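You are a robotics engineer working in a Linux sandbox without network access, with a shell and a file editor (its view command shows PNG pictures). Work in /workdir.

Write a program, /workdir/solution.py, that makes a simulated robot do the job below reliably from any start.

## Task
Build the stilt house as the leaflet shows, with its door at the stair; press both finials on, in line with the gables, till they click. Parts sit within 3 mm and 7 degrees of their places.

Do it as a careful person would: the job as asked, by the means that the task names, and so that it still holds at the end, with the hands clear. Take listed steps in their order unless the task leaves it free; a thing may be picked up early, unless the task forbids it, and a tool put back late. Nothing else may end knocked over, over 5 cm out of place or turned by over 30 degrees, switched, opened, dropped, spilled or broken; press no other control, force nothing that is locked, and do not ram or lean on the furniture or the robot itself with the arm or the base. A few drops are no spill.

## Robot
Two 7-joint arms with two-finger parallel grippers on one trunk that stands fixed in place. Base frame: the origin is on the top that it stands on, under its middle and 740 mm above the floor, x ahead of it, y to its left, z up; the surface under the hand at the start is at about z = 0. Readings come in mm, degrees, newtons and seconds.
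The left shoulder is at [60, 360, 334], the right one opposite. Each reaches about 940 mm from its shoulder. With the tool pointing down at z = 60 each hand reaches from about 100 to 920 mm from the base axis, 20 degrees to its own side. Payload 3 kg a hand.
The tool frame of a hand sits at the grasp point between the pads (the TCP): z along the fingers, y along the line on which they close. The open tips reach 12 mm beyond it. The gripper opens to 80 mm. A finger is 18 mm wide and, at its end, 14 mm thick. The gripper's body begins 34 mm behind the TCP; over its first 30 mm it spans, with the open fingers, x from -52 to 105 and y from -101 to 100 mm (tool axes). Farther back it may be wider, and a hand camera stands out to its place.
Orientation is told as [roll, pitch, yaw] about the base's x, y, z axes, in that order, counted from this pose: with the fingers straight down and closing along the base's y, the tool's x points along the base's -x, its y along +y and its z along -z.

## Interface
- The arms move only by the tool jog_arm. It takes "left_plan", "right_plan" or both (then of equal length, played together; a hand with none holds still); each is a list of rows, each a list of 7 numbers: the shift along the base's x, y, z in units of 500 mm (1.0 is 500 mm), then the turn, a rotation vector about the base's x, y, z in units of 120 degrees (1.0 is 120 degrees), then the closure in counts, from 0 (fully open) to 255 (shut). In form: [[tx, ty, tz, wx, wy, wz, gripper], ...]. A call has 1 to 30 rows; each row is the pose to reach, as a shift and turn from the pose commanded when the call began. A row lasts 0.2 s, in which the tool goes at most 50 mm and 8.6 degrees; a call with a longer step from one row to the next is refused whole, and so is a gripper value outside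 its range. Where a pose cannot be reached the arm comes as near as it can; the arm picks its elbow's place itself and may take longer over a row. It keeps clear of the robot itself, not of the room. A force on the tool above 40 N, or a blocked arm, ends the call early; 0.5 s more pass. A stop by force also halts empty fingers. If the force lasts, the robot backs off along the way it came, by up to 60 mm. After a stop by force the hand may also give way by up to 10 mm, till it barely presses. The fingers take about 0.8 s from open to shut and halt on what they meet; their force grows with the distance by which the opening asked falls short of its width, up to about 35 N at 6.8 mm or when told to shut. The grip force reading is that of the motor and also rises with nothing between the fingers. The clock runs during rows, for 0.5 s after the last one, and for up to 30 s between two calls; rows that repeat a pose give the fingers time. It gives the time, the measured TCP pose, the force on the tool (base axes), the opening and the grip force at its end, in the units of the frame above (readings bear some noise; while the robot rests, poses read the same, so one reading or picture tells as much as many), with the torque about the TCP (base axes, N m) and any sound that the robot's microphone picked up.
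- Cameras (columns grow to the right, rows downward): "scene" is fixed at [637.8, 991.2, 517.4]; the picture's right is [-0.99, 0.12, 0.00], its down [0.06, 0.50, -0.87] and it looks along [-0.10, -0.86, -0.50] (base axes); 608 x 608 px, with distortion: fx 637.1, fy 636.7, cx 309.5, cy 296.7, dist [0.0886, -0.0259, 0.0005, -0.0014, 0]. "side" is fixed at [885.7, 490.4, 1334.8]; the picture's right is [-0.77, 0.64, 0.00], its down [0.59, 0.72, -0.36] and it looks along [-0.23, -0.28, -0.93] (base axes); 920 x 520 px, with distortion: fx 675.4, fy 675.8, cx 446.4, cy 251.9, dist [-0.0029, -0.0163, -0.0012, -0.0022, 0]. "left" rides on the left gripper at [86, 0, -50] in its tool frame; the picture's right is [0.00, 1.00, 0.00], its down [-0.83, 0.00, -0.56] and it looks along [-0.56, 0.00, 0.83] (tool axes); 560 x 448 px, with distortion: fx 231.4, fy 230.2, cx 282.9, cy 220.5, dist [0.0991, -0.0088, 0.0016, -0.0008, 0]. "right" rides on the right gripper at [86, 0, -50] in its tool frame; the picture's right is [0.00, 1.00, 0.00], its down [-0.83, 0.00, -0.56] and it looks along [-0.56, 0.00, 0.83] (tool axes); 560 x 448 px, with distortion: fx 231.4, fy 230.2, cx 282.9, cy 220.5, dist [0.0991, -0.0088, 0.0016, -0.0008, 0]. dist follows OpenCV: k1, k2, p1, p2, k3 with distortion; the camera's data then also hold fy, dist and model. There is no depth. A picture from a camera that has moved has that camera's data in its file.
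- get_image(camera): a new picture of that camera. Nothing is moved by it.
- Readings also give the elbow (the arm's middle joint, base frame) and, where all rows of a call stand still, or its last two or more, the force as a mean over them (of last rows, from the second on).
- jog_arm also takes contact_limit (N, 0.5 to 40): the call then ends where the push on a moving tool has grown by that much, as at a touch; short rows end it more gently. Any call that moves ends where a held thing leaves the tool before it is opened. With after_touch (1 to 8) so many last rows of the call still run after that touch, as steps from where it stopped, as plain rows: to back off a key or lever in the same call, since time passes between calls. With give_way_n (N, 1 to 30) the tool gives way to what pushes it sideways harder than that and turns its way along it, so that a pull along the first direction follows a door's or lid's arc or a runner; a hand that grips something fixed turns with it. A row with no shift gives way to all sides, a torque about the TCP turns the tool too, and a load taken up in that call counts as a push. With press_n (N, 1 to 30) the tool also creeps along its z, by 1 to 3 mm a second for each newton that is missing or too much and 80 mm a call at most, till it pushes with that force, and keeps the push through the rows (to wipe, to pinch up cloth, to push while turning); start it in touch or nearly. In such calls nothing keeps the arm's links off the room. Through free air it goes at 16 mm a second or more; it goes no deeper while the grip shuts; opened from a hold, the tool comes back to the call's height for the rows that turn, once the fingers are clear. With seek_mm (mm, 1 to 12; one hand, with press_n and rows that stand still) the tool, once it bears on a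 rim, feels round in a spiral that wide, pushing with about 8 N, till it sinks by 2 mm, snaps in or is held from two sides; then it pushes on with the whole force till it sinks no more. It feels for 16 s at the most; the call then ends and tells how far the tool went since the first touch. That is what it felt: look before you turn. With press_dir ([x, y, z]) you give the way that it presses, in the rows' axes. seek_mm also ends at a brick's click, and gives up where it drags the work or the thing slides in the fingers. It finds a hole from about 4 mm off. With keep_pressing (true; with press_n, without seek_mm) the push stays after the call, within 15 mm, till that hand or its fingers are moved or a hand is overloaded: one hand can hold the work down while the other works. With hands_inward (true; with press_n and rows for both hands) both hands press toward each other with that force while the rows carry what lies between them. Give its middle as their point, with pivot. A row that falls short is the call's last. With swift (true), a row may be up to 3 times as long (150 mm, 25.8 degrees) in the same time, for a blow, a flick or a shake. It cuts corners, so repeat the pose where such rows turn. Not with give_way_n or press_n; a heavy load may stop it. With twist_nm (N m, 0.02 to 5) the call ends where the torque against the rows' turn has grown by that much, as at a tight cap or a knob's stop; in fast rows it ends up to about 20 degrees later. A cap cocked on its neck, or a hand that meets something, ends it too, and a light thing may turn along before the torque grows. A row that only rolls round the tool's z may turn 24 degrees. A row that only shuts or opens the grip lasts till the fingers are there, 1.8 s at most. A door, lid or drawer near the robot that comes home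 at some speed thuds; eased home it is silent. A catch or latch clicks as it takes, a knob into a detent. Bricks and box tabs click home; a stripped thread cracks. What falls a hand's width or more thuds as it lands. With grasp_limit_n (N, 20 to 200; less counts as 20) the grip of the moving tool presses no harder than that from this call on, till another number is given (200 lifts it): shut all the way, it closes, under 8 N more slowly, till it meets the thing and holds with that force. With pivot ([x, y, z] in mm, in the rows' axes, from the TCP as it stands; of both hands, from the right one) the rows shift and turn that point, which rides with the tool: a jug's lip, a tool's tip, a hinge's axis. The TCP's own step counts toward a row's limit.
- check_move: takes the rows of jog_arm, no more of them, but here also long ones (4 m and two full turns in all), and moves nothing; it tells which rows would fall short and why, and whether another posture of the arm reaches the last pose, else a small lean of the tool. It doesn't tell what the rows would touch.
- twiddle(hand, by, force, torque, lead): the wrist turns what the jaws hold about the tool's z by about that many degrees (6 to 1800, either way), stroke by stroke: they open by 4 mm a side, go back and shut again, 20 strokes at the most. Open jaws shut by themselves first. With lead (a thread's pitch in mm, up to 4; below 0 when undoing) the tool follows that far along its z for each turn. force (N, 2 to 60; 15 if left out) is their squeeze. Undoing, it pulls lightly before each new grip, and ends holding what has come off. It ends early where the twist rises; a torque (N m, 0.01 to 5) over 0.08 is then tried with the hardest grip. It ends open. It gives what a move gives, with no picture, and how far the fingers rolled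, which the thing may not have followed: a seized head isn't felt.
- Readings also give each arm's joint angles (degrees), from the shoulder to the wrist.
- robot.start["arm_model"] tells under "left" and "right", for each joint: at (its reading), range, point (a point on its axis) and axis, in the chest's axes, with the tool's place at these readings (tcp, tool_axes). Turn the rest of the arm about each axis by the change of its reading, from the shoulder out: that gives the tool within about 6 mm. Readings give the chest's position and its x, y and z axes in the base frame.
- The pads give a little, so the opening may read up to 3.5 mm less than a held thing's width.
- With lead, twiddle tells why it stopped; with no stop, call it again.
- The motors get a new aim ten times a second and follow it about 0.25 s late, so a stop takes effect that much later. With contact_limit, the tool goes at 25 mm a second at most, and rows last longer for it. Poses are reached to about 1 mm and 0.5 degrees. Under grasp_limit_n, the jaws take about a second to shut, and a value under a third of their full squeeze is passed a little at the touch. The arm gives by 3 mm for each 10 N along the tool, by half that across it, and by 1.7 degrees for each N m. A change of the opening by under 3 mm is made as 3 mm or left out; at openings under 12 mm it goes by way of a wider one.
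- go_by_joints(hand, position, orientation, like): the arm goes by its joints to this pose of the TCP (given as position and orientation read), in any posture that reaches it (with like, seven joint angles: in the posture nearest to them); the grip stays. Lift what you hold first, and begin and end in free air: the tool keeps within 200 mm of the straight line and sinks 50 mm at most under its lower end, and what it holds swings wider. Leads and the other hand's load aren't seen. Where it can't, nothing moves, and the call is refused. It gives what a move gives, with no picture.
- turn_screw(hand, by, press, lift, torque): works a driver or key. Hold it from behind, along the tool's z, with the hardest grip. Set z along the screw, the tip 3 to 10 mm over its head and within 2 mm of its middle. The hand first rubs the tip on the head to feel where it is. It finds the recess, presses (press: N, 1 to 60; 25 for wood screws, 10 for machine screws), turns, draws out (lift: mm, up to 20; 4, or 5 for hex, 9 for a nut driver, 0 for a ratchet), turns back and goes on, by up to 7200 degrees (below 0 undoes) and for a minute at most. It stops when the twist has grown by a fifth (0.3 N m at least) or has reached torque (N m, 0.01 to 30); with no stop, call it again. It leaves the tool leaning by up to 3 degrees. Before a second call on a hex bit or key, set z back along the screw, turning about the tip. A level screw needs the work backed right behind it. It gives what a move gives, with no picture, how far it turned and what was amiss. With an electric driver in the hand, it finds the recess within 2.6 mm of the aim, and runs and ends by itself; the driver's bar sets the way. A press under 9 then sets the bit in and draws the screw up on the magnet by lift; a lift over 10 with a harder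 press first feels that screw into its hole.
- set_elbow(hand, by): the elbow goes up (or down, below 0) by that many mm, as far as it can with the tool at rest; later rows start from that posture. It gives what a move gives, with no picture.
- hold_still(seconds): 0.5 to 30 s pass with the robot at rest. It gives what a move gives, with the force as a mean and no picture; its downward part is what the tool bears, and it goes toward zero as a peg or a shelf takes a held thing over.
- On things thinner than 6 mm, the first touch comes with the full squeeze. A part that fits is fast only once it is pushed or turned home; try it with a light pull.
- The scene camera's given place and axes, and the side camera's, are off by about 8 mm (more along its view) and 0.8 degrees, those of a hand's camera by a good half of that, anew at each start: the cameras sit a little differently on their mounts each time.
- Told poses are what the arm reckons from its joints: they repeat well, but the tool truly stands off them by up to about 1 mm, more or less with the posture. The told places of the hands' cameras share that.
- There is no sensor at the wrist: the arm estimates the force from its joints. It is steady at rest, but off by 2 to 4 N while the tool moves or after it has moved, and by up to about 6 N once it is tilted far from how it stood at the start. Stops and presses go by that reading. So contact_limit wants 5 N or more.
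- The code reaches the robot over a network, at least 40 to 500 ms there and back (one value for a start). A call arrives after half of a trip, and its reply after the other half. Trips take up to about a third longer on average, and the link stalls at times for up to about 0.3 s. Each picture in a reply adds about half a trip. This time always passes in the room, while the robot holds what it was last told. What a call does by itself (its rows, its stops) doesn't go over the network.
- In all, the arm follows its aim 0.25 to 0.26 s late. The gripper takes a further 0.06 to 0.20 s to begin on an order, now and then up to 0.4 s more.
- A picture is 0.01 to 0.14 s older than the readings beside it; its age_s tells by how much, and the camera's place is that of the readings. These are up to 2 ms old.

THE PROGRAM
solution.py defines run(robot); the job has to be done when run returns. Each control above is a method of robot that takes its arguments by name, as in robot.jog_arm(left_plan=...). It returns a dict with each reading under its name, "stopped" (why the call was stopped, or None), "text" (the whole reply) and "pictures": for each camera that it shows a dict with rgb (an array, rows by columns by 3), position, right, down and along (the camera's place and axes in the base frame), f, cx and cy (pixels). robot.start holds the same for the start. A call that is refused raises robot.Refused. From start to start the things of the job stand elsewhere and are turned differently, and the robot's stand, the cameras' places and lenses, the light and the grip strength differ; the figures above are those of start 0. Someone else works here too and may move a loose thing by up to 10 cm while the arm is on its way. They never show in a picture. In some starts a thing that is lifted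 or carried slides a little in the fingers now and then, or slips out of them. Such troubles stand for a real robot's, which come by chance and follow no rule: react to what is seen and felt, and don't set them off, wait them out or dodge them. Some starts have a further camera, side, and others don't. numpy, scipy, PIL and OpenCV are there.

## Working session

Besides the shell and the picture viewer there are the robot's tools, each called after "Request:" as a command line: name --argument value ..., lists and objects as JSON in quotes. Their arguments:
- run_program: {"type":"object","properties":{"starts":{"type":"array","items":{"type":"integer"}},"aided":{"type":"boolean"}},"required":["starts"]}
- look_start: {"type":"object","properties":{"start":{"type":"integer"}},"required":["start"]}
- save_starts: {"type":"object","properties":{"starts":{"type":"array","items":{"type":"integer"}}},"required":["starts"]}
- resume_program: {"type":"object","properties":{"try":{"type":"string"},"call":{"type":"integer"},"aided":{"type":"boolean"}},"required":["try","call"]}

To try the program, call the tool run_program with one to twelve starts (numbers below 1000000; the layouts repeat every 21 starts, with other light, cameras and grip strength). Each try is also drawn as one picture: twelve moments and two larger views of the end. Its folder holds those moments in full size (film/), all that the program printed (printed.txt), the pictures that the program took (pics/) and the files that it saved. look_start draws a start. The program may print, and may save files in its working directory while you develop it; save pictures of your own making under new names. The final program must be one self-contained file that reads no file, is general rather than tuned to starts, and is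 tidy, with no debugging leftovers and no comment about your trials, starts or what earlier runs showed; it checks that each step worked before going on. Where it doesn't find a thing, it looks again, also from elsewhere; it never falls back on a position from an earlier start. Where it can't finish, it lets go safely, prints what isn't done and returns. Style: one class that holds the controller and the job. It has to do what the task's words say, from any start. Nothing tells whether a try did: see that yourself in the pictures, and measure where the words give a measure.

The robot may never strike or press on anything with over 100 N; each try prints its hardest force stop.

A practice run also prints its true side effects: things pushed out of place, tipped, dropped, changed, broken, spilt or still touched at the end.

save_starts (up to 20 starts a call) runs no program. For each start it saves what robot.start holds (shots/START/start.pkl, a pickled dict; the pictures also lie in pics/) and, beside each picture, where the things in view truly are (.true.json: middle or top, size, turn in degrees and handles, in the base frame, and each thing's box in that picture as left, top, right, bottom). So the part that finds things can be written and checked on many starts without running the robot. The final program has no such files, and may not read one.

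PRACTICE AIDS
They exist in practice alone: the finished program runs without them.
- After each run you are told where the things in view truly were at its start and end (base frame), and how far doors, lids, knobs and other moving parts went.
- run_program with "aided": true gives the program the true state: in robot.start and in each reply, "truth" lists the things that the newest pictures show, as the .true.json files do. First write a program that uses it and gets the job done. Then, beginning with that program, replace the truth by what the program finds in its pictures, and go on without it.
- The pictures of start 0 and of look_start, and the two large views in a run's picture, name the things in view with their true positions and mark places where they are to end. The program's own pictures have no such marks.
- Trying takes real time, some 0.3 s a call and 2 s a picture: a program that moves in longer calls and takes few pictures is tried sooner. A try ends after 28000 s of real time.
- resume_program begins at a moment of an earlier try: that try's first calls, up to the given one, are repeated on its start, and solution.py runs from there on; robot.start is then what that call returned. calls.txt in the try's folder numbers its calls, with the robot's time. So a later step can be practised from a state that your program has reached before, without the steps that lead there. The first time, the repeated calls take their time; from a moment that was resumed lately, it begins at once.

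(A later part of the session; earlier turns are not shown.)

```bash
cd /workdir/dev; python top.py 033_start144/cp_606; python t8.py 033_start144/cp_606; cat fake2.py | head -70; ls ../runs/033_start144/pics | tail -12
```

```text
033_start144/cp_606 headroom True
finial [501. 179.   9.] normal [-0.37, 0.93, -0.0] lowest 0.4 headroom True
   [((16, 'board'), 78), ((16, 'leaflet'), 4), ((16, 'table'), 16), ((16, 'table0'), 94), ((19.3, 'board'), 53), ((19.3, 'leaflet'), 3), ((19.3, 'table'), 2), ((19.3, 'table0'), 26), ((34.3, 'board'), 3), ((34.3, 'roof'), 1), ((34.3, 'table'), 2), ((34.3, 'table0'), 36), ((37.8, 'board'), 55), ((37.8, 'leaflet'), 1), ((37.8, 'roof'), 2), ((37.8, 'table'), 12), ((37.8, 'table0'), 52)]
"""fake2.py seeds|cp..: kinematic recovery from a fallen state"""
from fake import *
import rp, io, contextlib
from scipy.optimize import minimize
np.set_printoptions(precision=0,suppress=True)
ORDER={'stilt':(0,1,2,3),'window wall':(5,),'door wall':(6,),'gable':(7,8),'floor':(4,),'jar':(9,),'stair':(10,),'roof':(11,),'finial':(12,13)}
def fallen(seed,kinds):
    rng=np.random.default_rng(seed); b=layout(seed%21); b.seats=b.make_seats(); b.make_seats=lambda:b.seats
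    kind=kinds[rng.integers(len(kinds))]; n=rng.choice(ORDER[kind])
    for seat in b.seats[:n]:
        t=b.candidates(seat)[0]; t.pose=b.home(seat); t.seat=seat; seat.clicked=True
    th=b.candidates(b.seats[n])[0]; a,z=b.middle(th),b.home(b.seats[n])[:3,3]; others=b.standing(th); pts=th.shape.cloud.T[::6]; pts=np.vstack([pts,th.shape.corners])-th.shape.middle
    xs=np.mgrid[250:760:2,-400:760:2].reshape(2,-1).T.astype(float); near=norm(xs-(a+z)[:2]/2,axis=1)<norm(a-z)/2+250; H=np.zeros(len(xs))
    H[near]=np.maximum(0,1e4*(1-b.free_share(np.array([*(a+z)[:2]/2,1e4]),b.on_plane(xs[near],0),others))); H=H.reshape(255,-1)
    while True:
        spot=(a+(z-a)*rng.uniform(0,1))[:2]+rng.normal(size=2)*55
        if b.from_edge(spot)<20 or spot[0]<330: continue
        R0=(b.spun(rng.uniform(0,360))@b.fallen_rests(th.shape,1)[0])[:3,:3] if kind not in('window wall','door wall','gable','stilt') else (b.spun(rng.uniform(0,360))@b.pose(turn=(90,0,0)))[:3,:3]
        def f(v):
            P=pts@(Rotation.from_rotvec([v[0],v[1],0]).as_matrix()@R0).T; ij=np.clip(((P[:,:2]+spot-(250,-400))/2).round().astype(int),0,np.array(H.shape)-1)
            return (H[ij[:,0],ij[:,1]]-P[:,2]).max()
        r=minimize(f,[0,0],method='Nelder-Mead',options=dict(initial_simplex=[[0,0],[.15,0],[0,.15]]))
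        T=np.eye(4); T[:3,:3]=Rotation.from_rotvec([*r.x,0]).as_matrix()@R0; T[:3,3]=(*spot,r.fun)-T[:3,:3]@th.shape.middle
        if r.fun<(32 if th.shape.half.min()<7 else 75) and (norm(r.x)<0.6 or th.shape.half.min()>7): break
    th.pose,th.astray=T,True
    for arm in b.arms.values():
        st=b.stance(arm,b.pose((480,440*np.sign(arm.points[0,1]),320))@b.TOOL_DOWN); arm.tool,arm.joints=st.tool,st.joints
    return b
def recover(b,name):
    log=[]; faked(b,log); t0=time.time(); b.width=0
    stray=[t for t in b.things if t.astray and not t.seat]; head=' '.join(f'{t.kind[:6]} {b.middle(t)} up{np.round(t.pose[2,:3],1).tolist()}' for t in stray)
    def drag(t,plan):
        b.approach(plan); shift=(plan.place.low.tool-plan.pick.low.tool)[:3,3]; log.append(f'DRAG {shift}')
        goal=b.moved(b.laid_flat(t),shift*(1,1,0)); t.pose=b.raised(goal,b.levels(b.carry(goal,t.shape.cloud.T[::4]),[x for x in b.things if x.kind in('board',*b.RACKS)]).max())
        plan.arm.tool,plan.arm.joints=plan.place.top.tool,plan.place.top.joints; b.lose(t,'drawn')
    b.drag=drag; cn=b.clear_neighbour
    b.clear_neighbour=lambda *a:cn(*a) and (log.append('NEIGH') or True)
    try:
        with contextlib.redirect_stdout(io.StringIO()):
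            while any(not t.seat for t in stray) and b.open_seats(): b.work_on(b.open_seats()[0])
        r='ok'
    except Exception as e: r='FAIL '+(str(e) if isinstance(e,RuntimeError) else traceback.format_exc())
    print(name,head,r,f'{time.time()-t0:.0f}s','; '.join(l.split(' v')[0] for l in log if l!='SEEK')[:170],flush=True)
if __name__=='__main__':
    kinds=__import__('os').environ.get('KINDS','stilt,window wall,door wall,gable,gable').split(',')
    for a in sys.argv[1:]:
        if a.isdigit(): b=fallen(int(a),kinds)
        else: b=rp.from_cp(f'/workdir/runs/{a}.pkl'); b.things+=b.missing; b.missing=[]
        recover(b,a)
657_left.json
657_left.png
659_left.json
659_left.png
661_left.json
661_left.png
666_left.json
666_left.png
668_left.json
668_left.png
670_left.json
670_left.png
```

View /workdir/runs/033_start144/film.png

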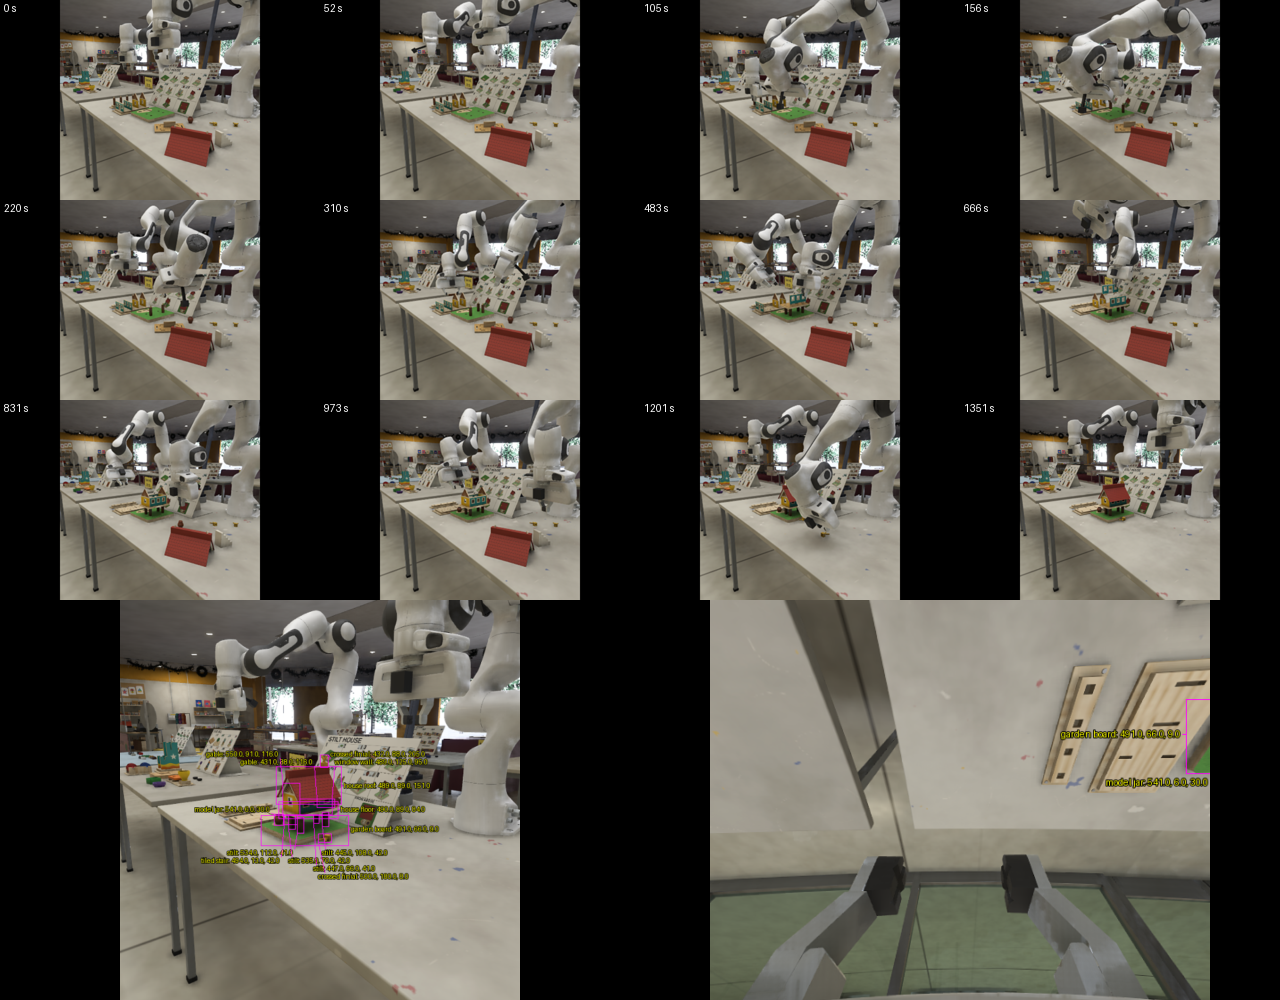

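```bash
cd /workdir/dev; cat > t13.py <<'E'
from t8 import *
for a in sys.argv[1:]:
    b=load(a); th=[t for t in b.things if t.astray and not t.seat][0]
    print(b.board.pose[:3,3], b.twist(np.eye(4),b.board.pose), [ (t.kind,t.pose[:3,3],b.twist(np.eye(4),t.pose)) for t in b.things if t.kind=='leaflet'])
    C=collections.Counter(); things=b.standing(th)
    for g in b.rough_grasps(th):
        tool=th.pose@g.tool
        if b.least(b.hand_boxes(10),tool,2)<=-1: C['table0']+=1; continue
        c,o=b.room_at(th,th.pose,g,(2.5,4,7,10),False)
        yaw=round(b.twist(b.TOOL_DOWN,tool))
        if not o:
            gaps=[(min(b.hand_gap(b.over(tool,h),g.width+5,[t],10) for h in (0,12,30,60)),t.kind) for t in things]
            m=min(gaps); C['table' if m[0]==0 and max(gaps)[0]==0 else m[1] if m[0]<2 else 'own']+=1; continue
        ok=[bool(b.access(a,th,th.pose,g,o)) for a in b.arms.values()]
        k='OK' if any(ok) else 'no access' if any(b.stance(a,tool) for a in b.arms.values()) else 'no stance'
        C[k]+=1; print(k,yaw,round(b.lean(tool,(0,0,-1))),round(g.width),o,round(c))
    print(C)
E
python t13.py 033_start144/cp_606 | tail -30
```

```text
[492.  65.   0.] 2.451661020303691 [('leaflet', array([263.,  40.,   1.]), np.float64(0.27175396667866597))]
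OK 75 45 38 45.95121288443701 57
OK 90 45 38 58.325905910866915 23
no stance 105 45 36 50.100074104735356 36
Counter({'table0': 720, 'board': 524, 'table': 185, 'floor': 47, 'roof': 12, 'leaflet': 8, 'finial': 7, 'door wall': 6, 'OK': 2, 'no stance': 1})
```

View /workdir/v/a.png

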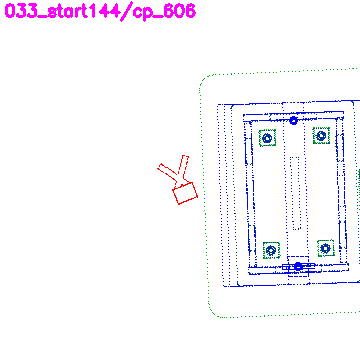

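```bash
cd /workdir/dev; cat ed.py; cat > e_fall.py <<'E'
def MAIN(s):
    s.take_stock(); s.seats = s.make_seats(); rng = np.random.default_rng(int(abs(s.start0['left_position'][0]) * 10))
    conds = [(190, 45), (190, 12), (100, 45), (100, 12)]; k0 = rng.integers(4); out = []
    for kind, count in (('jar', 8), ('finial', 6)):
        for n in range(count):
            try:
                if not s.of_kind(kind): break
                thing = s.of_kind(kind)[0]; h, v = conds[(k0 + n) % 4]
                plan = s.plan_aside(thing, s.first_rests(kind)[0]) or s.plan_aside(thing, thing.pose) or s.plan_tumble(thing)
                if not plan: print('no plan', kind); break
                arm = plan.arm; s.pick(thing, plan); s.travel(arm, plan.place.top)
                top = s.raised(arm.tool, h - arm.tool[2, 3]); way = s.line(arm.tool, top)
                a, z = s.moved(top, (0, 45, 0)), s.moved(top, (0, -45, 0))
                stances = s.follow(arm, way + s.line(top, a) + s.line(a, z))
                if not stances or min(s.gap(x) for x in stances) < 3: print('no room'); s.put_down(plan); continue
                s.jog(arm, way + s.line(top, a)); up = thing.pose[2, 2]
                rows = s.rows(arm, [s.moved(a, (0, -d, 0)) for d in np.arange(v, 135.1 if v > 20 else 72.1, v)]); c = max(0, int(255 * (1 - (arm.width + 14) / 80)))
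                first = 0 if v > 20 else 2
                rows = [r[:6] + [c if i >= first else 255] for i, r in enumerate(rows)]
                arm.load = None; arm.closure = c; rep = s.robot.jog_arm(**{arm.name + '_plan': rows}); s.note_readings(rep)
                s.note_readings(s.robot.hold_still(seconds=6))
                at = top[:2, 3]; thing.pose = s.moved(thing.pose, (*(at - s.middle(thing)[:2]), -s.lowest(thing))); s.miss(thing)
                try:
                    s.find_missing(); d = s.middle(thing)[:2] - at
                    print('FALL', kind, h, v, f'{up:.1f} {d[0]:.0f} {d[1]:.0f} {norm(d):.0f} {thing.pose[2, 2]:.1f}')
                except RuntimeError:
                    print('FALL', kind, h, v, f'{up:.1f} 0 0 999 0'); s.missing = []
            except (RuntimeError, s.robot.Refused) as e:
                print('oops', e)
                try: s.empty_hands(); s.find_missing()
                except RuntimeError: s.missing = []
E
./build.sh dev /workdir/dev/e_fall.py; echo built
```

```text
def sub(f,a,b):
    import glob
    f=glob.glob(f'/workdir/src/{f}*')[0] if '/' not in f else f
    s=open(f).read(); assert s.count(a)==1,(f,a,s.count(a)); open(f,'w').write(s.replace(a,b))
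def method(f,name,new):
    """replaces a whole method (or deletes it)"""
    import glob,re
    f=glob.glob(f'/workdir/src/{f}*')[0]; s=open(f).read()
    m=re.search(r'(    @staticmethod\n)?    def '+name+r'\(.*?(?=\n    (def |@|# ---)|\n\ndef |\Z)',s,re.S); assert m,name
    new=new.strip('\n'); open(f,'w').write(s[:m.start()]+(new+'\n'+s[m.end():] if new else s[m.end()+1:]))
built
```

```bash
cd /workdir/dev; python - <<'E'
from ed import *
sub('/workdir/dev/e_fall.py',"s.moved(top, (0, -45, 0))","s.moved(top, (0, -135 if v > 20 else -30, 0))")
sub('/workdir/dev/e_fall.py',"135.1 if v > 20","180.1 if v > 20")
sub('/workdir/dev/e_fall.py',"first = 0 if v > 20 else 2","first = 1 if v > 20 else 3")
sub('p8',"range(-45, 46, 15), (3, 7, 10)):","range(-60, 61, 15), (3, 7, 10)):")
sub('p8',"""self.pose((0, 0, -back)))
            x, y, z = self.carry(inv(tool) @ thing.pose""","""self.pose((0, 0, -back)))
            tool = self.raised(tool, max(0, self.lowest(thing) + 1 - self.least(self.hand_boxes(10)[:2], tool, 2)))
            x, y, z = self.carry(inv(tool) @ thing.pose""")
sub('p92',"norm(self.roof_slip()) > 1.5","norm(self.roof_slip()) > 0.7")
sub('p91',"""        top, out, tool = (self.over(thing.pose @ plan.grasp.tool, height) for height in (plan.pick.rise, 29, 0))
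        self.glide(plan.arm, top)
        if not self.close_on(plan.arm, thing, plan.grasp, self.line(top, out, 10) + self.line(out, tool, 10)):""",
"""        top, out, near, tool = (self.over(thing.pose @ plan.grasp.tool, height)
                                for height in (plan.pick.rise, 29, 3, 0))
        self.glide(plan.arm, top)
        way = self.line(top, out, 10) + self.line(out, near, 10) + self.line(near, tool, 1)
        if not self.close_on(plan.arm, thing, plan.grasp, way):""")
E
./build.sh dev /workdir/dev/e_fall.py; python fake2.py 033_start144/cp_606
```

```text
033_start144/cp_606 finial [501. 179.   9.] up[-1.0, -0.0, 0.0] ok 5s fini l 0/0 c4; fini l 45/45 c293 g3; fini l 39/50 c91
```

Request:
run_program --starts '[0,1,2,3,4,5,6,7,8,9,11,12]' --aided true

```text
start 0: the program ran to its end; ended at 884 s after 367 calls; force stops 0; side effects: none; picture: runs/034_start0/film.png
truly, at the start (base frame, mm): garden board middle [557.0, 97.0, 9.0], turned -162.0 degrees; stilt middle [592.0, -245.0, 42.0], turned 90.0 degrees; stilt middle [544.0, -245.0, 42.0], turned 90.0 degrees; stilt middle [496.0, -245.0, 42.0], turned 90.0 degrees; stilt middle [448.0, -245.0, 42.0], turned 90.0 degrees; house floor middle [618.0, 347.0, 18.0], turned 59.0 degrees; window wall middle [558.0, -110.0, 37.0], turned 90.0 degrees; door wall middle [613.0, -110.0, 37.0], turned 90.0 degrees; gable middle [503.0, -110.0, 58.0], turned 90.0 degrees; gable middle [448.0, -110.0, 58.0], turned 90.0 degrees; tiled stair middle [703.0, 481.0, 29.0], turned 53.0 degrees; model jar middle [622.0, 570.0, 17.0], turned -62.0 degrees; house roof middle [447.0, 314.0, 45.0], turned 90.0 degrees; crossed finial middle [426.0, 436.0, 8.0], turned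 -115.0 degrees; crossed finial middle [316.0, 353.0, 8.0], turned 172.0 degrees; leaflet middle [224.0, 53.0, 133.0], turned 102.0 degrees
truly, at the end (base frame, mm): garden board middle [557.0, 97.0, 9.0], turned -162.0 degrees; stilt middle [592.0, -245.0, 42.0], turned 90.0 degrees; stilt middle [544.0, -245.0, 42.0], turned 90.0 degrees; stilt middle [496.0, -245.0, 42.0], turned 90.0 degrees; stilt middle [448.0, -245.0, 42.0], turned 90.0 degrees; house floor middle [619.0, 346.0, 18.0], turned 60.0 degrees; window wall middle [558.0, -110.0, 37.0], turned 90.0 degrees; door wall middle [613.0, -110.0, 37.0], turned 90.0 degrees; gable middle [503.0, -110.0, 58.0], turned 90.0 degrees; gable middle [448.0, -110.0, 58.0], turned 90.0 degrees; tiled stair middle [703.0, 481.0, 29.0], turned 53.0 degrees; model jar middle [558.0, 520.0, 14.0], turned -117.0 degrees; house roof middle [447.0, 314.0, 45.0], turned 90.0 degrees; crossed finial middle [425.0, 436.0, 8.0], turned -115.0 degrees; crossed finial middle [440.0, 533.0, 6.0], turned -10.0 degrees
END clock 883 cpu 96 real 850 calls 367
MISHAPS [] OPEN ['stilt', 'stilt', 'stilt', 'stilt', 'floor', 'window wall', 'door wall', 'gable', 'gable', 'jar', 'stair', 'roof', 'finial', 'finial']

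start 1: the program ran to its end; ended at 657 s after 315 calls; force stops 0; side effects: hut jar on the floor; picture: runs/034_start1/film.png
truly, at the start (base frame, mm): garden board middle [519.0, 75.0, 9.0], turned -91.0 degrees; stilt middle [592.0, -245.0, 42.0], turned 90.0 degrees; stilt middle [544.0, -245.0, 42.0], turned 90.0 degrees; stilt middle [496.0, -245.0, 42.0], turned 90.0 degrees; stilt middle [448.0, -245.0, 42.0], turned 90.0 degrees; house floor middle [644.0, 275.0, 18.0], turned -1.0 degrees; window wall middle [558.0, -110.0, 37.0], turned 90.0 degrees; door wall middle [613.0, -110.0, 37.0], turned 90.0 degrees; gable middle [503.0, -110.0, 58.0], turned 90.0 degrees; gable middle [448.0, -110.0, 58.0], turned 90.0 degrees; tiled stair middle [446.0, 569.0, 29.0], turned 52.0 degrees; model jar middle [324.0, 386.0, 17.0], turned -50.0 degrees; house roof middle [464.0, 355.0, 45.0], turned 79.0 degrees; crossed finial middle [638.0, 508.0, 8.0], turned 103.0 degrees; crossed finial middle [324.0, 461.0, 8.0], turned -37.0 degrees
truly, at the end (base frame, mm): garden board middle [519.0, 75.0, 9.0], turned -91.0 degrees; stilt middle [592.0, -245.0, 42.0], turned 90.0 degrees; stilt middle [544.0, -245.0, 42.0], turned 90.0 degrees; stilt middle [496.0, -245.0, 42.0], turned 90.0 degrees; stilt middle [448.0, -245.0, 42.0], turned 90.0 degrees; house floor middle [644.0, 275.0, 18.0], turned -1.0 degrees; window wall middle [558.0, -110.0, 37.0], turned 90.0 degrees; door wall middle [613.0, -110.0, 37.0], turned 90.0 degrees; gable middle [503.0, -110.0, 58.0], turned 90.0 degrees; gable middle [448.0, -110.0, 58.0], turned 90.0 degrees; tiled stair middle [446.0, 569.0, 29.0], turned 52.0 degrees; model jar middle [1795.0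, 508.0, -726.0], turned 54.0 degrees; house roof middle [464.0, 355.0, 45.0], turned 78.0 degrees; crossed finial middle [638.0, 508.0, 8.0], turned 103.0 degrees; crossed finial middle [569.0, 491.0, 8.0], turned -51.0 degrees
END clock 657 cpu 99 real 712 calls 315
MISHAPS [] OPEN ['stilt', 'stilt', 'stilt', 'stilt', 'floor', 'window wall', 'door wall', 'gable', 'gable', 'jar', 'stair', 'roof', 'finial', 'finial']

start 2: the program ran to its end; ended at 609 s after 334 calls; force stops 0; side effects: none; picture: runs/034_start2/film.png
truly, at the start (base frame, mm): garden board middle [596.0, 83.0, 9.0], turned -177.0 degrees; stilt middle [592.0, -245.0, 42.0], turned 90.0 degrees; stilt middle [544.0, -245.0, 42.0], turned 90.0 degrees; stilt middle [496.0, -245.0, 42.0], turned 90.0 degrees; stilt middle [448.0, -245.0, 42.0], turned 90.0 degrees; house floor middle [454.0, 576.0, 18.0], turned -166.0 degrees; window wall middle [558.0, -110.0, 37.0], turned 90.0 degrees; door wall middle [613.0, -110.0, 37.0], turned 90.0 degrees; gable middle [503.0, -110.0, 58.0], turned 90.0 degrees; gable middle [448.0, -110.0, 58.0], turned 90.0 degrees; tiled stair middle [681.0, 505.0, 29.0], turned -171.0 degrees; model jar middle [328.0, 324.0, 17.0], turned -153.0 degrees; house roof middle [488.0, 315.0, 45.0], turned -12.0 degrees; crossed finial middle [683.0, 262.0, 8.0], turned 32.0 degrees; crossed finial middle [659.0, 414.0, 8.0], turned -72.0 degrees
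truly, at the end (base frame, mm): garden board middle [596.0, 83.0, 9.0], turned -177.0 degrees; stilt middle [592.0, -245.0, 42.0], turned 90.0 degrees; stilt middle [544.0, -245.0, 42.0], turned 90.0 degrees; stilt middle [496.0, -245.0, 42.0], turned 90.0 degrees; stilt middle [448.0, -245.0, 42.0], turned 90.0 degrees; house floor middle [455.0, 578.0, 18.0], turned -166.0 degrees; window wall middle [558.0, -110.0, 37.0], turned 90.0 degrees; door wall middle [613.0, -110.0, 37.0], turned 90.0 degrees; gable middle [503.0, -110.0, 58.0], turned 90.0 degrees; gable middle [448.0, -110.0, 58.0], turned 90.0 degrees; tiled stair middle [681.0, 505.0, 29.0], turned -171.0 degrees; model jar middle [557.0, 441.0, 16.0], turned 110.0 degrees; house roof middle [488.0, 315.0, 45.0], turned -12.0 degrees; crossed finial middle [332.0, 390.0, 8.0], turned -30.0 degrees; crossed finial middle [659.0, 414.0, 8.0], turned -72.0 degrees; leaflet middle [213.0, 33.0, 133.0], turned 94.0 degrees
END clock 609 cpu 74 real 710 calls 334
MISHAPS [] OPEN ['stilt', 'stilt', 'stilt', 'stilt', 'floor', 'window wall', 'door wall', 'gable', 'gable', 'jar', 'stair', 'roof', 'finial', 'finial']

start 3: the program ran to its end; ended at 831 s after 355 calls; force stops 0; side effects: none; picture: runs/034_start3/film.png
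truly, at the start (base frame, mm): garden board middle [603.0, 128.0, 9.0], turned 84.0 degrees; stilt middle [592.0, -195.0, 42.0], turned 90.0 degrees; stilt middle [544.0, -195.0, 42.0], turned 90.0 degrees; stilt middle [496.0, -195.0, 42.0], turned 90.0 degrees; stilt middle [448.0, -195.0, 42.0], turned 90.0 degrees; house floor middle [551.0, 334.0, 18.0], turned -14.0 degrees; window wall middle [558.0, -60.0, 37.0], turned 90.0 degrees; door wall middle [613.0, -60.0, 37.0], turned 90.0 degrees; gable middle [503.0, -60.0, 58.0], turned 90.0 degrees; gable middle [448.0, -60.0, 58.0], turned 90.0 degrees; tiled stair middle [382.0, 311.0, 29.0], turned 20.0 degrees; model jar middle [481.0, 495.0, 17.0], turned -77.0 degrees; house roof middle [630.0, 564.0, 45.0], turned -63.0 degrees; crossed finial middle [366.0, 497.0, 8.0], turned -11.0 degrees; crossed finial middle [382.0, 195.0, 8.0], turned -4.0 degrees
truly, at the end (base frame, mm): garden board middle [603.0, 128.0, 9.0], turned 84.0 degrees; stilt middle [592.0, -195.0, 42.0], turned 90.0 degrees; stilt middle [544.0, -195.0, 42.0], turned 90.0 degrees; stilt middle [496.0, -195.0, 42.0], turned 90.0 degrees; stilt middle [448.0, -195.0, 42.0], turned 90.0 degrees; house floor middle [551.0, 333.0, 18.0], turned -13.0 degrees; window wall middle [558.0, -60.0, 37.0], turned 90.0 degrees; door wall middle [613.0, -60.0, 37.0], turned 90.0 degrees; gable middle [503.0, -60.0, 58.0], turned 90.0 degrees; gable middle [448.0, -60.0, 58.0], turned 90.0 degrees; tiled stair middle [382.0, 311.0, 29.0], turned 20.0 degrees; model jar middle [581.0, 512.0, 14.0], turned 35.0 degrees; house roof middle [630.0, 564.0, 45.0], turned -63.0 degrees; crossed finial middle [449.0, 533.0, 8.0], turned 179.0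 degrees; crossed finial middle [510.0, 479.0, 17.0], turned 0.0 degrees
END clock 830 cpu 101 real 823 calls 355
MISHAPS [] OPEN ['stilt', 'stilt', 'stilt', 'stilt', 'floor', 'window wall', 'door wall', 'gable', 'gable', 'jar', 'stair', 'roof', 'finial', 'finial']

start 4: the program ran to its end; ended at 813 s after 394 calls; force stops 0; side effects: none; picture: runs/034_start4/film.png
truly, at the start (base frame, mm): garden board middle [577.0, 110.0, 9.0], turned -11.0 degrees; stilt middle [592.0, -245.0, 42.0], turned 90.0 degrees; stilt middle [544.0, -245.0, 42.0], turned 90.0 degrees; stilt middle [496.0, -245.0, 42.0], turned 90.0 degrees; stilt middle [448.0, -245.0, 42.0], turned 90.0 degrees; house floor middle [611.0, 331.0, 18.0], turned 85.0 degrees; window wall middle [558.0, -110.0, 37.0], turned 90.0 degrees; door wall middle [613.0, -110.0, 37.0], turned 90.0 degrees; gable middle [503.0, -110.0, 58.0], turned 90.0 degrees; gable middle [448.0, -110.0, 58.0], turned 90.0 degrees; tiled stair middle [572.0, 469.0, 29.0], turned -18.0 degrees; model jar middle [709.0, 332.0, 17.0], turned -131.0 degrees; house roof middle [410.0, 343.0, 45.0], turned 175.0 degrees; crossed finial middle [701.0, 388.0, 8.0], turned 153.0 degrees; crossed finial middle [513.0, 588.0, 8.0], turned -95.0 degrees; leaflet middle [216.0, 4.0, 133.0], turned 105.0 degrees
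truly, at the end (base frame, mm): garden board middle [577.0, 110.0, 9.0], turned -11.0 degrees; stilt middle [592.0, -245.0, 42.0], turned 90.0 degrees; stilt middle [544.0, -245.0, 42.0], turned 90.0 degrees; stilt middle [496.0, -245.0, 42.0], turned 90.0 degrees; stilt middle [448.0, -245.0, 42.0], turned 90.0 degrees; house floor middle [611.0, 331.0, 18.0], turned 85.0 degrees; window wall middle [558.0, -110.0, 37.0], turned 90.0 degrees; door wall middle [613.0, -110.0, 37.0], turned 90.0 degrees; gable middle [503.0, -110.0, 58.0], turned 90.0 degrees; gable middle [448.0, -110.0, 58.0], turned 90.0 degrees; tiled stair middle [572.0, 469.0, 29.0], turned -18.0 degrees; model jar middle [420.0, 510.0, 17.0], turned 81.0 degrees; house roof middle [410.0, 341.0, 45.0], turned 177.0 degrees; crossed finial middle [544.0, 531.0, 8.0], turned -8.0 degrees; crossed finial middle [513.0, 461.0, 8.0], turned 50.0 degrees
END clock 812 cpu 106 real 840 calls 394
MISHAPS [] OPEN ['stilt', 'stilt', 'stilt', 'stilt', 'floor', 'window wall', 'door wall', 'gable', 'gable', 'jar', 'stair', 'roof', 'finial', 'finial']

start 5: the program ran to its end; ended at 984 s after 414 calls; force stops 0; side effects: none; picture: runs/034_start5/film.png
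truly, at the start (base frame, mm): garden board middle [531.0, 60.0, 9.0], turned 90.0 degrees; stilt middle [592.0, -245.0, 42.0], turned 90.0 degrees; stilt middle [544.0, -245.0, 42.0], turned 90.0 degrees; stilt middle [496.0, -245.0, 42.0], turned 90.0 degrees; stilt middle [448.0, -245.0, 42.0], turned 90.0 degrees; house floor middle [653.0, 346.0, 18.0], turned 79.0 degrees; window wall middle [558.0, -110.0, 37.0], turned 90.0 degrees; door wall middle [613.0, -110.0, 37.0], turned 90.0 degrees; gable middle [503.0, -110.0, 58.0], turned 90.0 degrees; gable middle [448.0, -110.0, 58.0], turned 90.0 degrees; tiled stair middle [500.0, 511.0, 29.0], turned -151.0 degrees; model jar middle [711.0, 218.0, 17.0], turned -113.0 degrees; house roof middle [455.0, 342.0, 45.0], turned -44.0 degrees; crossed finial middle [325.0, 384.0, 8.0], turned 99.0 degrees; crossed finial middle [631.0, 493.0, 8.0], turned -87.0 degrees; leaflet middle [198.0, 64.0, 133.0], turned 100.0 degrees
truly, at the end (base frame, mm): garden board middle [531.0, 60.0, 9.0], turned 90.0 degrees; stilt middle [592.0, -245.0, 42.0], turned 90.0 degrees; stilt middle [544.0, -245.0, 42.0], turned 90.0 degrees; stilt middle [496.0, -245.0, 42.0], turned 90.0 degrees; stilt middle [448.0, -245.0, 42.0], turned 90.0 degrees; house floor middle [654.0, 346.0, 18.0], turned 79.0 degrees; window wall middle [558.0, -110.0, 37.0], turned 90.0 degrees; door wall middle [613.0, -110.0, 37.0], turned 90.0 degrees; gable middle [503.0, -110.0, 58.0], turned 90.0 degrees; gable middle [448.0, -110.0, 58.0], turned 90.0 degrees; tiled stair middle [500.0, 511.0, 29.0], turned -151.0 degrees; model jar middle [539.0, 402.0, 14.0], turned -85.0 degrees; house roof middle [454.0, 342.0, 45.0], turned -44.0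 degrees; crossed finial middle [358.0, 481.0, 8.0], turned 149.0 degrees; crossed finial middle [601.0, 441.0, 8.0], turned 32.0 degrees; leaflet middle [198.0, 64.0, 133.0], turned 100.0 degrees
END clock 984 cpu 122 real 973 calls 414
MISHAPS [] OPEN ['stilt', 'stilt', 'stilt', 'stilt', 'floor', 'window wall', 'door wall', 'gable', 'gable', 'jar', 'stair', 'roof', 'finial', 'finial']

start 6: the program ran to its end; ended at 950 s after 408 calls; force stops 0; side effects: none; picture: runs/034_start6/film.png
truly, at the start (base frame, mm): garden board middle [586.0, 79.0, 9.0], turned -169.0 degrees; stilt middle [592.0, -245.0, 42.0], turned 90.0 degrees; stilt middle [544.0, -245.0, 42.0], turned 90.0 degrees; stilt middle [496.0, -245.0, 42.0], turned 90.0 degrees; stilt middle [448.0, -245.0, 42.0], turned 90.0 degrees; house floor middle [684.0, 516.0, 18.0], turned -82.0 degrees; window wall middle [558.0, -110.0, 37.0], turned 90.0 degrees; door wall middle [613.0, -110.0, 37.0], turned 90.0 degrees; gable middle [503.0, -110.0, 58.0], turned 90.0 degrees; gable middle [448.0, -110.0, 58.0], turned 90.0 degrees; tiled stair middle [528.0, 481.0, 29.0], turned -158.0 degrees; model jar middle [514.0, 418.0, 17.0], turned 89.0 degrees; house roof middle [464.0, 290.0, 45.0], turned -177.0 degrees; crossed finial middle [422.0, 17.0, 8.0], turned -169.0 degrees; crossed finial middle [611.0, 390.0, 8.0], turned -107.0 degrees
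truly, at the end (base frame, mm): garden board middle [586.0, 79.0, 9.0], turned -169.0 degrees; stilt middle [592.0, -245.0, 42.0], turned 90.0 degrees; stilt middle [544.0, -245.0, 42.0], turned 90.0 degrees; stilt middle [496.0, -245.0, 42.0], turned 90.0 degrees; stilt middle [448.0, -245.0, 42.0], turned 90.0 degrees; house floor middle [684.0, 516.0, 18.0], turned -82.0 degrees; window wall middle [558.0, -110.0, 37.0], turned 90.0 degrees; door wall middle [613.0, -110.0, 37.0], turned 90.0 degrees; gable middle [503.0, -110.0, 58.0], turned 90.0 degrees; gable middle [448.0, -110.0, 58.0], turned 90.0 degrees; tiled stair middle [450.0, 472.0, 29.0], turned -157.0 degrees; model jar middle [487.0, 467.0, 14.0], turned -174.0 degrees; house roof middle [464.0, 290.0, 45.0], turned -177.0 degrees; crossed finial middle [587.0, 563.0, 10.0], turned -169.0 degrees; crossed finial middle [573.0, 387.0, 10.0], turned 53.0 degrees
END clock 949 cpu 107 real 913 calls 408
MISHAPS [] OPEN ['stilt', 'stilt', 'stilt', 'stilt', 'floor', 'window wall', 'door wall', 'gable', 'gable', 'jar', 'stair', 'roof', 'finial', 'finial']

start 7: the program ran to its end; ended at 859 s after 409 calls; force stops 0; side effects: none; picture: runs/034_start7/film.png
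truly, at the start (base frame, mm): garden board middle [494.0, 94.0, 9.0], turned 63.0 degrees; stilt middle [592.0, -245.0, 42.0], turned 90.0 degrees; stilt middle [544.0, -245.0, 42.0], turned 90.0 degrees; stilt middle [496.0, -245.0, 42.0], turned 90.0 degrees; stilt middle [448.0, -245.0, 42.0], turned 90.0 degrees; house floor middle [645.0, 379.0, 18.0], turned -86.0 degrees; window wall middle [558.0, -110.0, 37.0], turned 90.0 degrees; door wall middle [613.0, -110.0, 37.0], turned 90.0 degrees; gable middle [503.0, -110.0, 58.0], turned 90.0 degrees; gable middle [448.0, -110.0, 58.0], turned 90.0 degrees; tiled stair middle [635.0, 511.0, 29.0], turned -115.0 degrees; model jar middle [667.0, 185.0, 17.0], turned -29.0 degrees; house roof middle [489.0, 322.0, 45.0], turned 92.0 degrees; crossed finial middle [511.0, 567.0, 8.0], turned -172.0 degrees; crossed finial middle [526.0, 475.0, 8.0], turned -149.0 degrees
truly, at the end (base frame, mm): garden board middle [494.0, 94.0, 9.0], turned 63.0 degrees; stilt middle [592.0, -245.0, 42.0], turned 90.0 degrees; stilt middle [544.0, -245.0, 42.0], turned 90.0 degrees; stilt middle [496.0, -245.0, 42.0], turned 90.0 degrees; stilt middle [448.0, -245.0, 42.0], turned 90.0 degrees; house floor middle [645.0, 379.0, 18.0], turned -86.0 degrees; window wall middle [558.0, -110.0, 37.0], turned 90.0 degrees; door wall middle [613.0, -110.0, 37.0], turned 90.0 degrees; gable middle [503.0, -110.0, 58.0], turned 90.0 degrees; gable middle [448.0, -110.0, 58.0], turned 90.0 degrees; tiled stair middle [635.0, 511.0, 29.0], turned -115.0 degrees; model jar middle [460.0, 487.0, 14.0], turned 93.0 degrees; house roof middle [489.0, 322.0, 45.0], turned 92.0 degrees; crossed finial middle [329.0, 348.0, 8.0], turned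 -178.0 degrees; crossed finial middle [510.0, 631.0, 6.0], turned 105.0 degrees; leaflet middle [205.0, 83.0, 133.0], turned 91.0 degrees
END clock 859 cpu 98 real 841 calls 409
MISHAPS [] OPEN ['stilt', 'stilt', 'stilt', 'stilt', 'floor', 'window wall', 'door wall', 'gable', 'gable', 'jar', 'stair', 'roof', 'finial', 'finial']

start 8: the program ran to its end; ended at 476 s after 223 calls; force stops 0; side effects: hut jar on the floor; picture: runs/034_start8/film.png
truly, at the start (base frame, mm): garden board middle [581.0, 100.0, 9.0], turned -127.0 degrees; stilt middle [592.0, -245.0, 42.0], turned 90.0 degrees; stilt middle [544.0, -245.0, 42.0], turned 90.0 degrees; stilt middle [496.0, -245.0, 42.0], turned 90.0 degrees; stilt middle [448.0, -245.0, 42.0], turned 90.0 degrees; house floor middle [317.0, 461.0, 18.0], turned 9.0 degrees; window wall middle [558.0, -110.0, 37.0], turned 90.0 degrees; door wall middle [613.0, -110.0, 37.0], turned 90.0 degrees; gable middle [503.0, -110.0, 58.0], turned 90.0 degrees; gable middle [448.0, -110.0, 58.0], turned 90.0 degrees; tiled stair middle [514.0, 536.0, 29.0], turned -136.0 degrees; model jar middle [377.0, 144.0, 17.0], turned -135.0 degrees; house roof middle [445.0, 323.0, 45.0], turned -176.0 degrees; crossed finial middle [657.0, 489.0, 8.0], turned 13.0 degrees; crossed finial middle [279.0, 351.0, 8.0], turned 109.0 degrees; leaflet middle [200.0, 84.0, 133.0], turned 91.0 degrees
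truly, at the end (base frame, mm): garden board middle [581.0, 100.0, 9.0], turned -127.0 degrees; stilt middle [592.0, -245.0, 42.0], turned 90.0 degrees; stilt middle [544.0, -245.0, 42.0], turned 90.0 degrees; stilt middle [496.0, -245.0, 42.0], turned 90.0 degrees; stilt middle [448.0, -245.0, 42.0], turned 90.0 degrees; house floor middle [317.0, 461.0, 18.0], turned 9.0 degrees; window wall middle [558.0, -110.0, 37.0], turned 90.0 degrees; door wall middle [613.0, -110.0, 37.0], turned 90.0 degrees; gable middle [503.0, -110.0, 58.0], turned 90.0 degrees; gable middle [448.0, -110.0, 58.0], turned 90.0 degrees; tiled stair middle [514.0, 536.0, 29.0], turned -136.0 degrees; model jar middle [1065.0, -42.0, -726.0], turned -167.0 degrees; house roof middle [445.0, 323.0, 45.0], turned -176.0 degrees; crossed finial middle [657.0, 489.0, 8.0], turned 13.0 degrees; crossed finial middle [564.0, 375.0, 10.0], turned -121.0 degrees
END clock 475 cpu 64 real 523 calls 223
MISHAPS [] OPEN ['stilt', 'stilt', 'stilt', 'stilt', 'floor', 'window wall', 'door wall', 'gable', 'gable', 'jar', 'stair', 'roof', 'finial', 'finial']

start 9: the program ran to its end; ended at 523 s after 239 calls; force stops 0; side effects: none; picture: runs/034_start9/film.png
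truly, at the start (base frame, mm): garden board middle [598.0, 88.0, 9.0], turned 96.0 degrees; stilt middle [592.0, -245.0, 42.0], turned 90.0 degrees; stilt middle [544.0, -245.0, 42.0], turned 90.0 degrees; stilt middle [496.0, -245.0, 42.0], turned 90.0 degrees; stilt middle [448.0, -245.0, 42.0], turned 90.0 degrees; house floor middle [610.0, 314.0, 18.0], turned 100.0 degrees; window wall middle [558.0, -110.0, 37.0], turned 90.0 degrees; door wall middle [613.0, -110.0, 37.0], turned 90.0 degrees; gable middle [503.0, -110.0, 58.0], turned 90.0 degrees; gable middle [448.0, -110.0, 58.0], turned 90.0 degrees; tiled stair middle [636.0, 434.0, 29.0], turned -66.0 degrees; model jar middle [432.0, 256.0, 17.0], turned -46.0 degrees; house roof middle [401.0, 414.0, 45.0], turned 176.0 degrees; crossed finial middle [558.0, 496.0, 8.0], turned -91.0 degrees; crossed finial middle [519.0, 399.0, 8.0], turned 92.0 degrees; leaflet middle [220.0, 77.0, 133.0], turned 77.0 degrees
truly, at the end (base frame, mm): garden board middle [598.0, 88.0, 9.0], turned 96.0 degrees; stilt middle [592.0, -245.0, 42.0], turned 90.0 degrees; stilt middle [544.0, -245.0, 42.0], turned 90.0 degrees; stilt middle [496.0, -245.0, 42.0], turned 90.0 degrees; stilt middle [448.0, -245.0, 42.0], turned 90.0 degrees; house floor middle [611.0, 314.0, 18.0], turned 99.0 degrees; window wall middle [558.0, -110.0, 37.0], turned 90.0 degrees; door wall middle [613.0, -110.0, 37.0], turned 90.0 degrees; gable middle [503.0, -110.0, 58.0], turned 90.0 degrees; gable middle [448.0, -110.0, 58.0], turned 90.0 degrees; tiled stair middle [636.0, 434.0, 29.0], turned -66.0 degrees; model jar middle [335.0, 93.0, 14.0], turned 3.0 degrees; house roof middle [401.0, 414.0, 45.0], turned 176.0 degrees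; crossed finial middle [595.0, 456.0, 8.0], turned -180.0 degrees; crossed finial middle [634.0, 474.0, 8.0], turned 19.0 degrees; leaflet middle [220.0, 77.0, 133.0], turned 77.0 degrees
END clock 523 cpu 89 real 582 calls 239
MISHAPS [] OPEN ['stilt', 'stilt', 'stilt', 'stilt', 'floor', 'window wall', 'door wall', 'gable', 'gable', 'jar', 'stair', 'roof', 'finial', 'finial']

start 11: the program ran to its end; ended at 832 s after 409 calls; force stops 0; side effects: none; picture: runs/034_start11/film.png
truly, at the start (base frame, mm): garden board middle [476.0, 80.0, 9.0], turned 4.0 degrees; stilt middle [592.0, -245.0, 42.0], turned 90.0 degrees; stilt middle [544.0, -245.0, 42.0], turned 90.0 degrees; stilt middle [496.0, -245.0, 42.0], turned 90.0 degrees; stilt middle [448.0, -245.0, 42.0], turned 90.0 degrees; house floor middle [665.0, 295.0, 18.0], turned 105.0 degrees; window wall middle [558.0, -110.0, 37.0], turned 90.0 degrees; door wall middle [613.0, -110.0, 37.0], turned 90.0 degrees; gable middle [503.0, -110.0, 58.0], turned 90.0 degrees; gable middle [448.0, -110.0, 58.0], turned 90.0 degrees; tiled stair middle [327.0, 483.0, 29.0], turned -99.0 degrees; model jar middle [527.0, 483.0, 17.0], turned 164.0 degrees; house roof middle [464.0, 323.0, 45.0], turned 118.0 degrees; crossed finial middle [613.0, 546.0, 8.0], turned 166.0 degrees; crossed finial middle [498.0, 558.0, 8.0], turned 85.0 degrees; leaflet middle [260.0, 173.0, 133.0], turned 91.0 degrees
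truly, at the end (base frame, mm): 
END clock 832 cpu 135 real 869 calls 409
MISHAPS [] OPEN ['stilt', 'stilt', 'stilt', 'stilt', 'floor', 'window wall', 'door wall', 'gable', 'gable', 'jar', 'stair', 'roof', 'finial', 'finial']

start 12: the program ran to its end; ended at 837 s after 330 calls; force stops 0; side effects: hut jar on the floor; picture: runs/034_start12/film.png
truly, at the start (base frame, mm): garden board middle [561.0, 109.0, 9.0], turned -83.0 degrees; stilt middle [592.0, -245.0, 42.0], turned 90.0 degrees; stilt middle [544.0, -245.0, 42.0], turned 90.0 degrees; stilt middle [496.0, -245.0, 42.0], turned 90.0 degrees; stilt middle [448.0, -245.0, 42.0], turned 90.0 degrees; house floor middle [649.0, 366.0, 18.0], turned -20.0 degrees; window wall middle [558.0, -110.0, 37.0], turned 90.0 degrees; door wall middle [613.0, -110.0, 37.0], turned 90.0 degrees; gable middle [503.0, -110.0, 58.0], turned 90.0 degrees; gable middle [448.0, -110.0, 58.0], turned 90.0 degrees; tiled stair middle [673.0, 577.0, 29.0], turned -141.0 degrees; model jar middle [547.0, 532.0, 17.0], turned -144.0 degrees; house roof middle [464.0, 315.0, 45.0], turned 89.0 degrees; crossed finial middle [260.0, 480.0, 8.0], turned -63.0 degrees; crossed finial middle [329.0, 377.0, 8.0], turned -157.0 degrees
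truly, at the end (base frame, mm): garden board middle [561.0, 109.0, 9.0], turned -83.0 degrees; stilt middle [592.0, -245.0, 42.0], turned 90.0 degrees; stilt middle [544.0, -245.0, 42.0], turned 90.0 degrees; stilt middle [496.0, -245.0, 42.0], turned 90.0 degrees; stilt middle [448.0, -245.0, 42.0], turned 90.0 degrees; house floor middle [649.0, 366.0, 18.0], turned -20.0 degrees; window wall middle [558.0, -110.0, 37.0], turned 90.0 degrees; door wall middle [613.0, -110.0, 37.0], turned 90.0 degrees; gable middle [503.0, -110.0, 58.0], turned 90.0 degrees; gable middle [448.0, -110.0, 58.0], turned 90.0 degrees; tiled stair middle [673.0, 577.0, 29.0], turned -141.0 degrees; model jar middle [987.0, 490.0, -726.0], turned -92.0 degrees; house roof middle [464.0, 315.0, 45.0], turned 89.0 degrees; crossed finial middle [515.0, 513.0, 17.0], turned -172.0 degrees; crossed finial middle [412.0, 500.0, 8.0], turned 38.0 degrees
END clock 836 cpu 95 real 805 calls 330
MISHAPS [] OPEN ['stilt', 'stilt', 'stilt', 'stilt', 'floor', 'window wall', 'door wall', 'gable', 'gable', 'jar', 'stair', 'roof', 'finial', 'finial']
```

```bash
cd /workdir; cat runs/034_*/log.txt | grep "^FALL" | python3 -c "
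import sys,collections,numpy as np
D=collections.defaultdict(list)
for l in sys.stdin:
    w=l.split(); D[(w[1],int(w[2]),int(w[3]))].append((float(w[7]),float(w[4]),float(w[8])))
for k in sorted(D): print(k,len(D[k]),'median',np.median([d[0] for d in D[k]]),sorted(int(d[0]) for d in D[k]), 'upright after', sum(d[2]>0.9 for d in D[k]))
"; grep -h "oops\|no plan\|no room" runs/034_*/log.txt | sort | uniq -c; grep -c "find level" runs/034_start9/log.txt; grep "FALL\|oops\|no plan" runs/034_start{9,2}/log.txt | cut -c1-120
```

```text
('finial', 100, 12) 16 median 19.0 [5, 7, 9, 9, 9, 10, 11, 17, 21, 22, 23, 34, 47, 49, 98, 99] upright after 2
('finial', 100, 45) 12 median 38.0 [7, 17, 22, 23, 27, 37, 39, 43, 43, 45, 45, 57] upright after 0
('finial', 190, 12) 14 median 15.0 [4, 7, 7, 10, 10, 10, 14, 16, 26, 27, 27, 41, 43, 112] upright after 1
('finial', 190, 45) 18 median 61.5 [20, 25, 33, 37, 37, 37, 44, 53, 61, 62, 65, 65, 79, 82, 86, 87, 110, 189] upright after 0
('jar', 100, 12) 20 median 26.0 [8, 15, 16, 16, 17, 18, 21, 21, 24, 24, 28, 28, 38, 69, 69, 94, 97, 109, 242, 999] upright after 2
('jar', 100, 45) 15 median 92.0 [24, 25, 34, 63, 77, 84, 91, 92, 92, 102, 107, 136, 195, 222, 368] upright after 2
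('jar', 190, 12) 18 median 45.0 [11, 11, 14, 14, 18, 18, 25, 42, 44, 46, 68, 70, 86, 89, 151, 170, 216, 261] upright after 1
('jar', 190, 45) 20 median 91.0 [20, 23, 24, 33, 35, 41, 42, 56, 72, 85, 97, 97, 113, 143, 150, 181, 210, 359, 387, 999] upright after 3
      1 no plan finial
      3 no plan jar
     12 no room
      2 oops the finial has left the fingers
25
runs/034_start9/log.txt:FALL jar 100 45 1.0 -12 21 24 -1.0
runs/034_start9/log.txt:FALL jar 100 12 -1.0 -36 14 38 0.3
runs/034_start9/log.txt:FALL jar 190 45 0.3 -211 -324 387 0.3
runs/034_start9/log.txt:no plan jar
runs/034_start9/log.txt:FALL finial 100 45 -0.0 -6 -3 7 0.0
runs/034_start9/log.txt:FALL finial 100 12 -0.0 48 6 49 0.0
runs/034_start9/log.txt:FALL finial 190 45 0.0 2 -62 62 -0.3
runs/034_start9/log.txt:FALL finial 190 12 -0.3 100 51 112 0.0
runs/034_start9/log.txt:no plan finial
runs/034_start2/log.txt:FALL jar 190 45 1.0 -92 -32 97 -1.0
runs/034_start2/log.txt:FALL jar 190 12 -1.0 -173 129 216 0.3
runs/034_start2/log.txt:FALL jar 100 12 1.0 -5 69 69 0.3
runs/034_start2/log.txt:FALL jar 190 45 0.3 -143 10 143 0.3
runs/034_start2/log.txt:FALL jar 190 12 1.0 4 170 170 -0.5
runs/034_start2/log.txt:FALL jar 100 12 -0.5 14 -9 17 -0.4
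```

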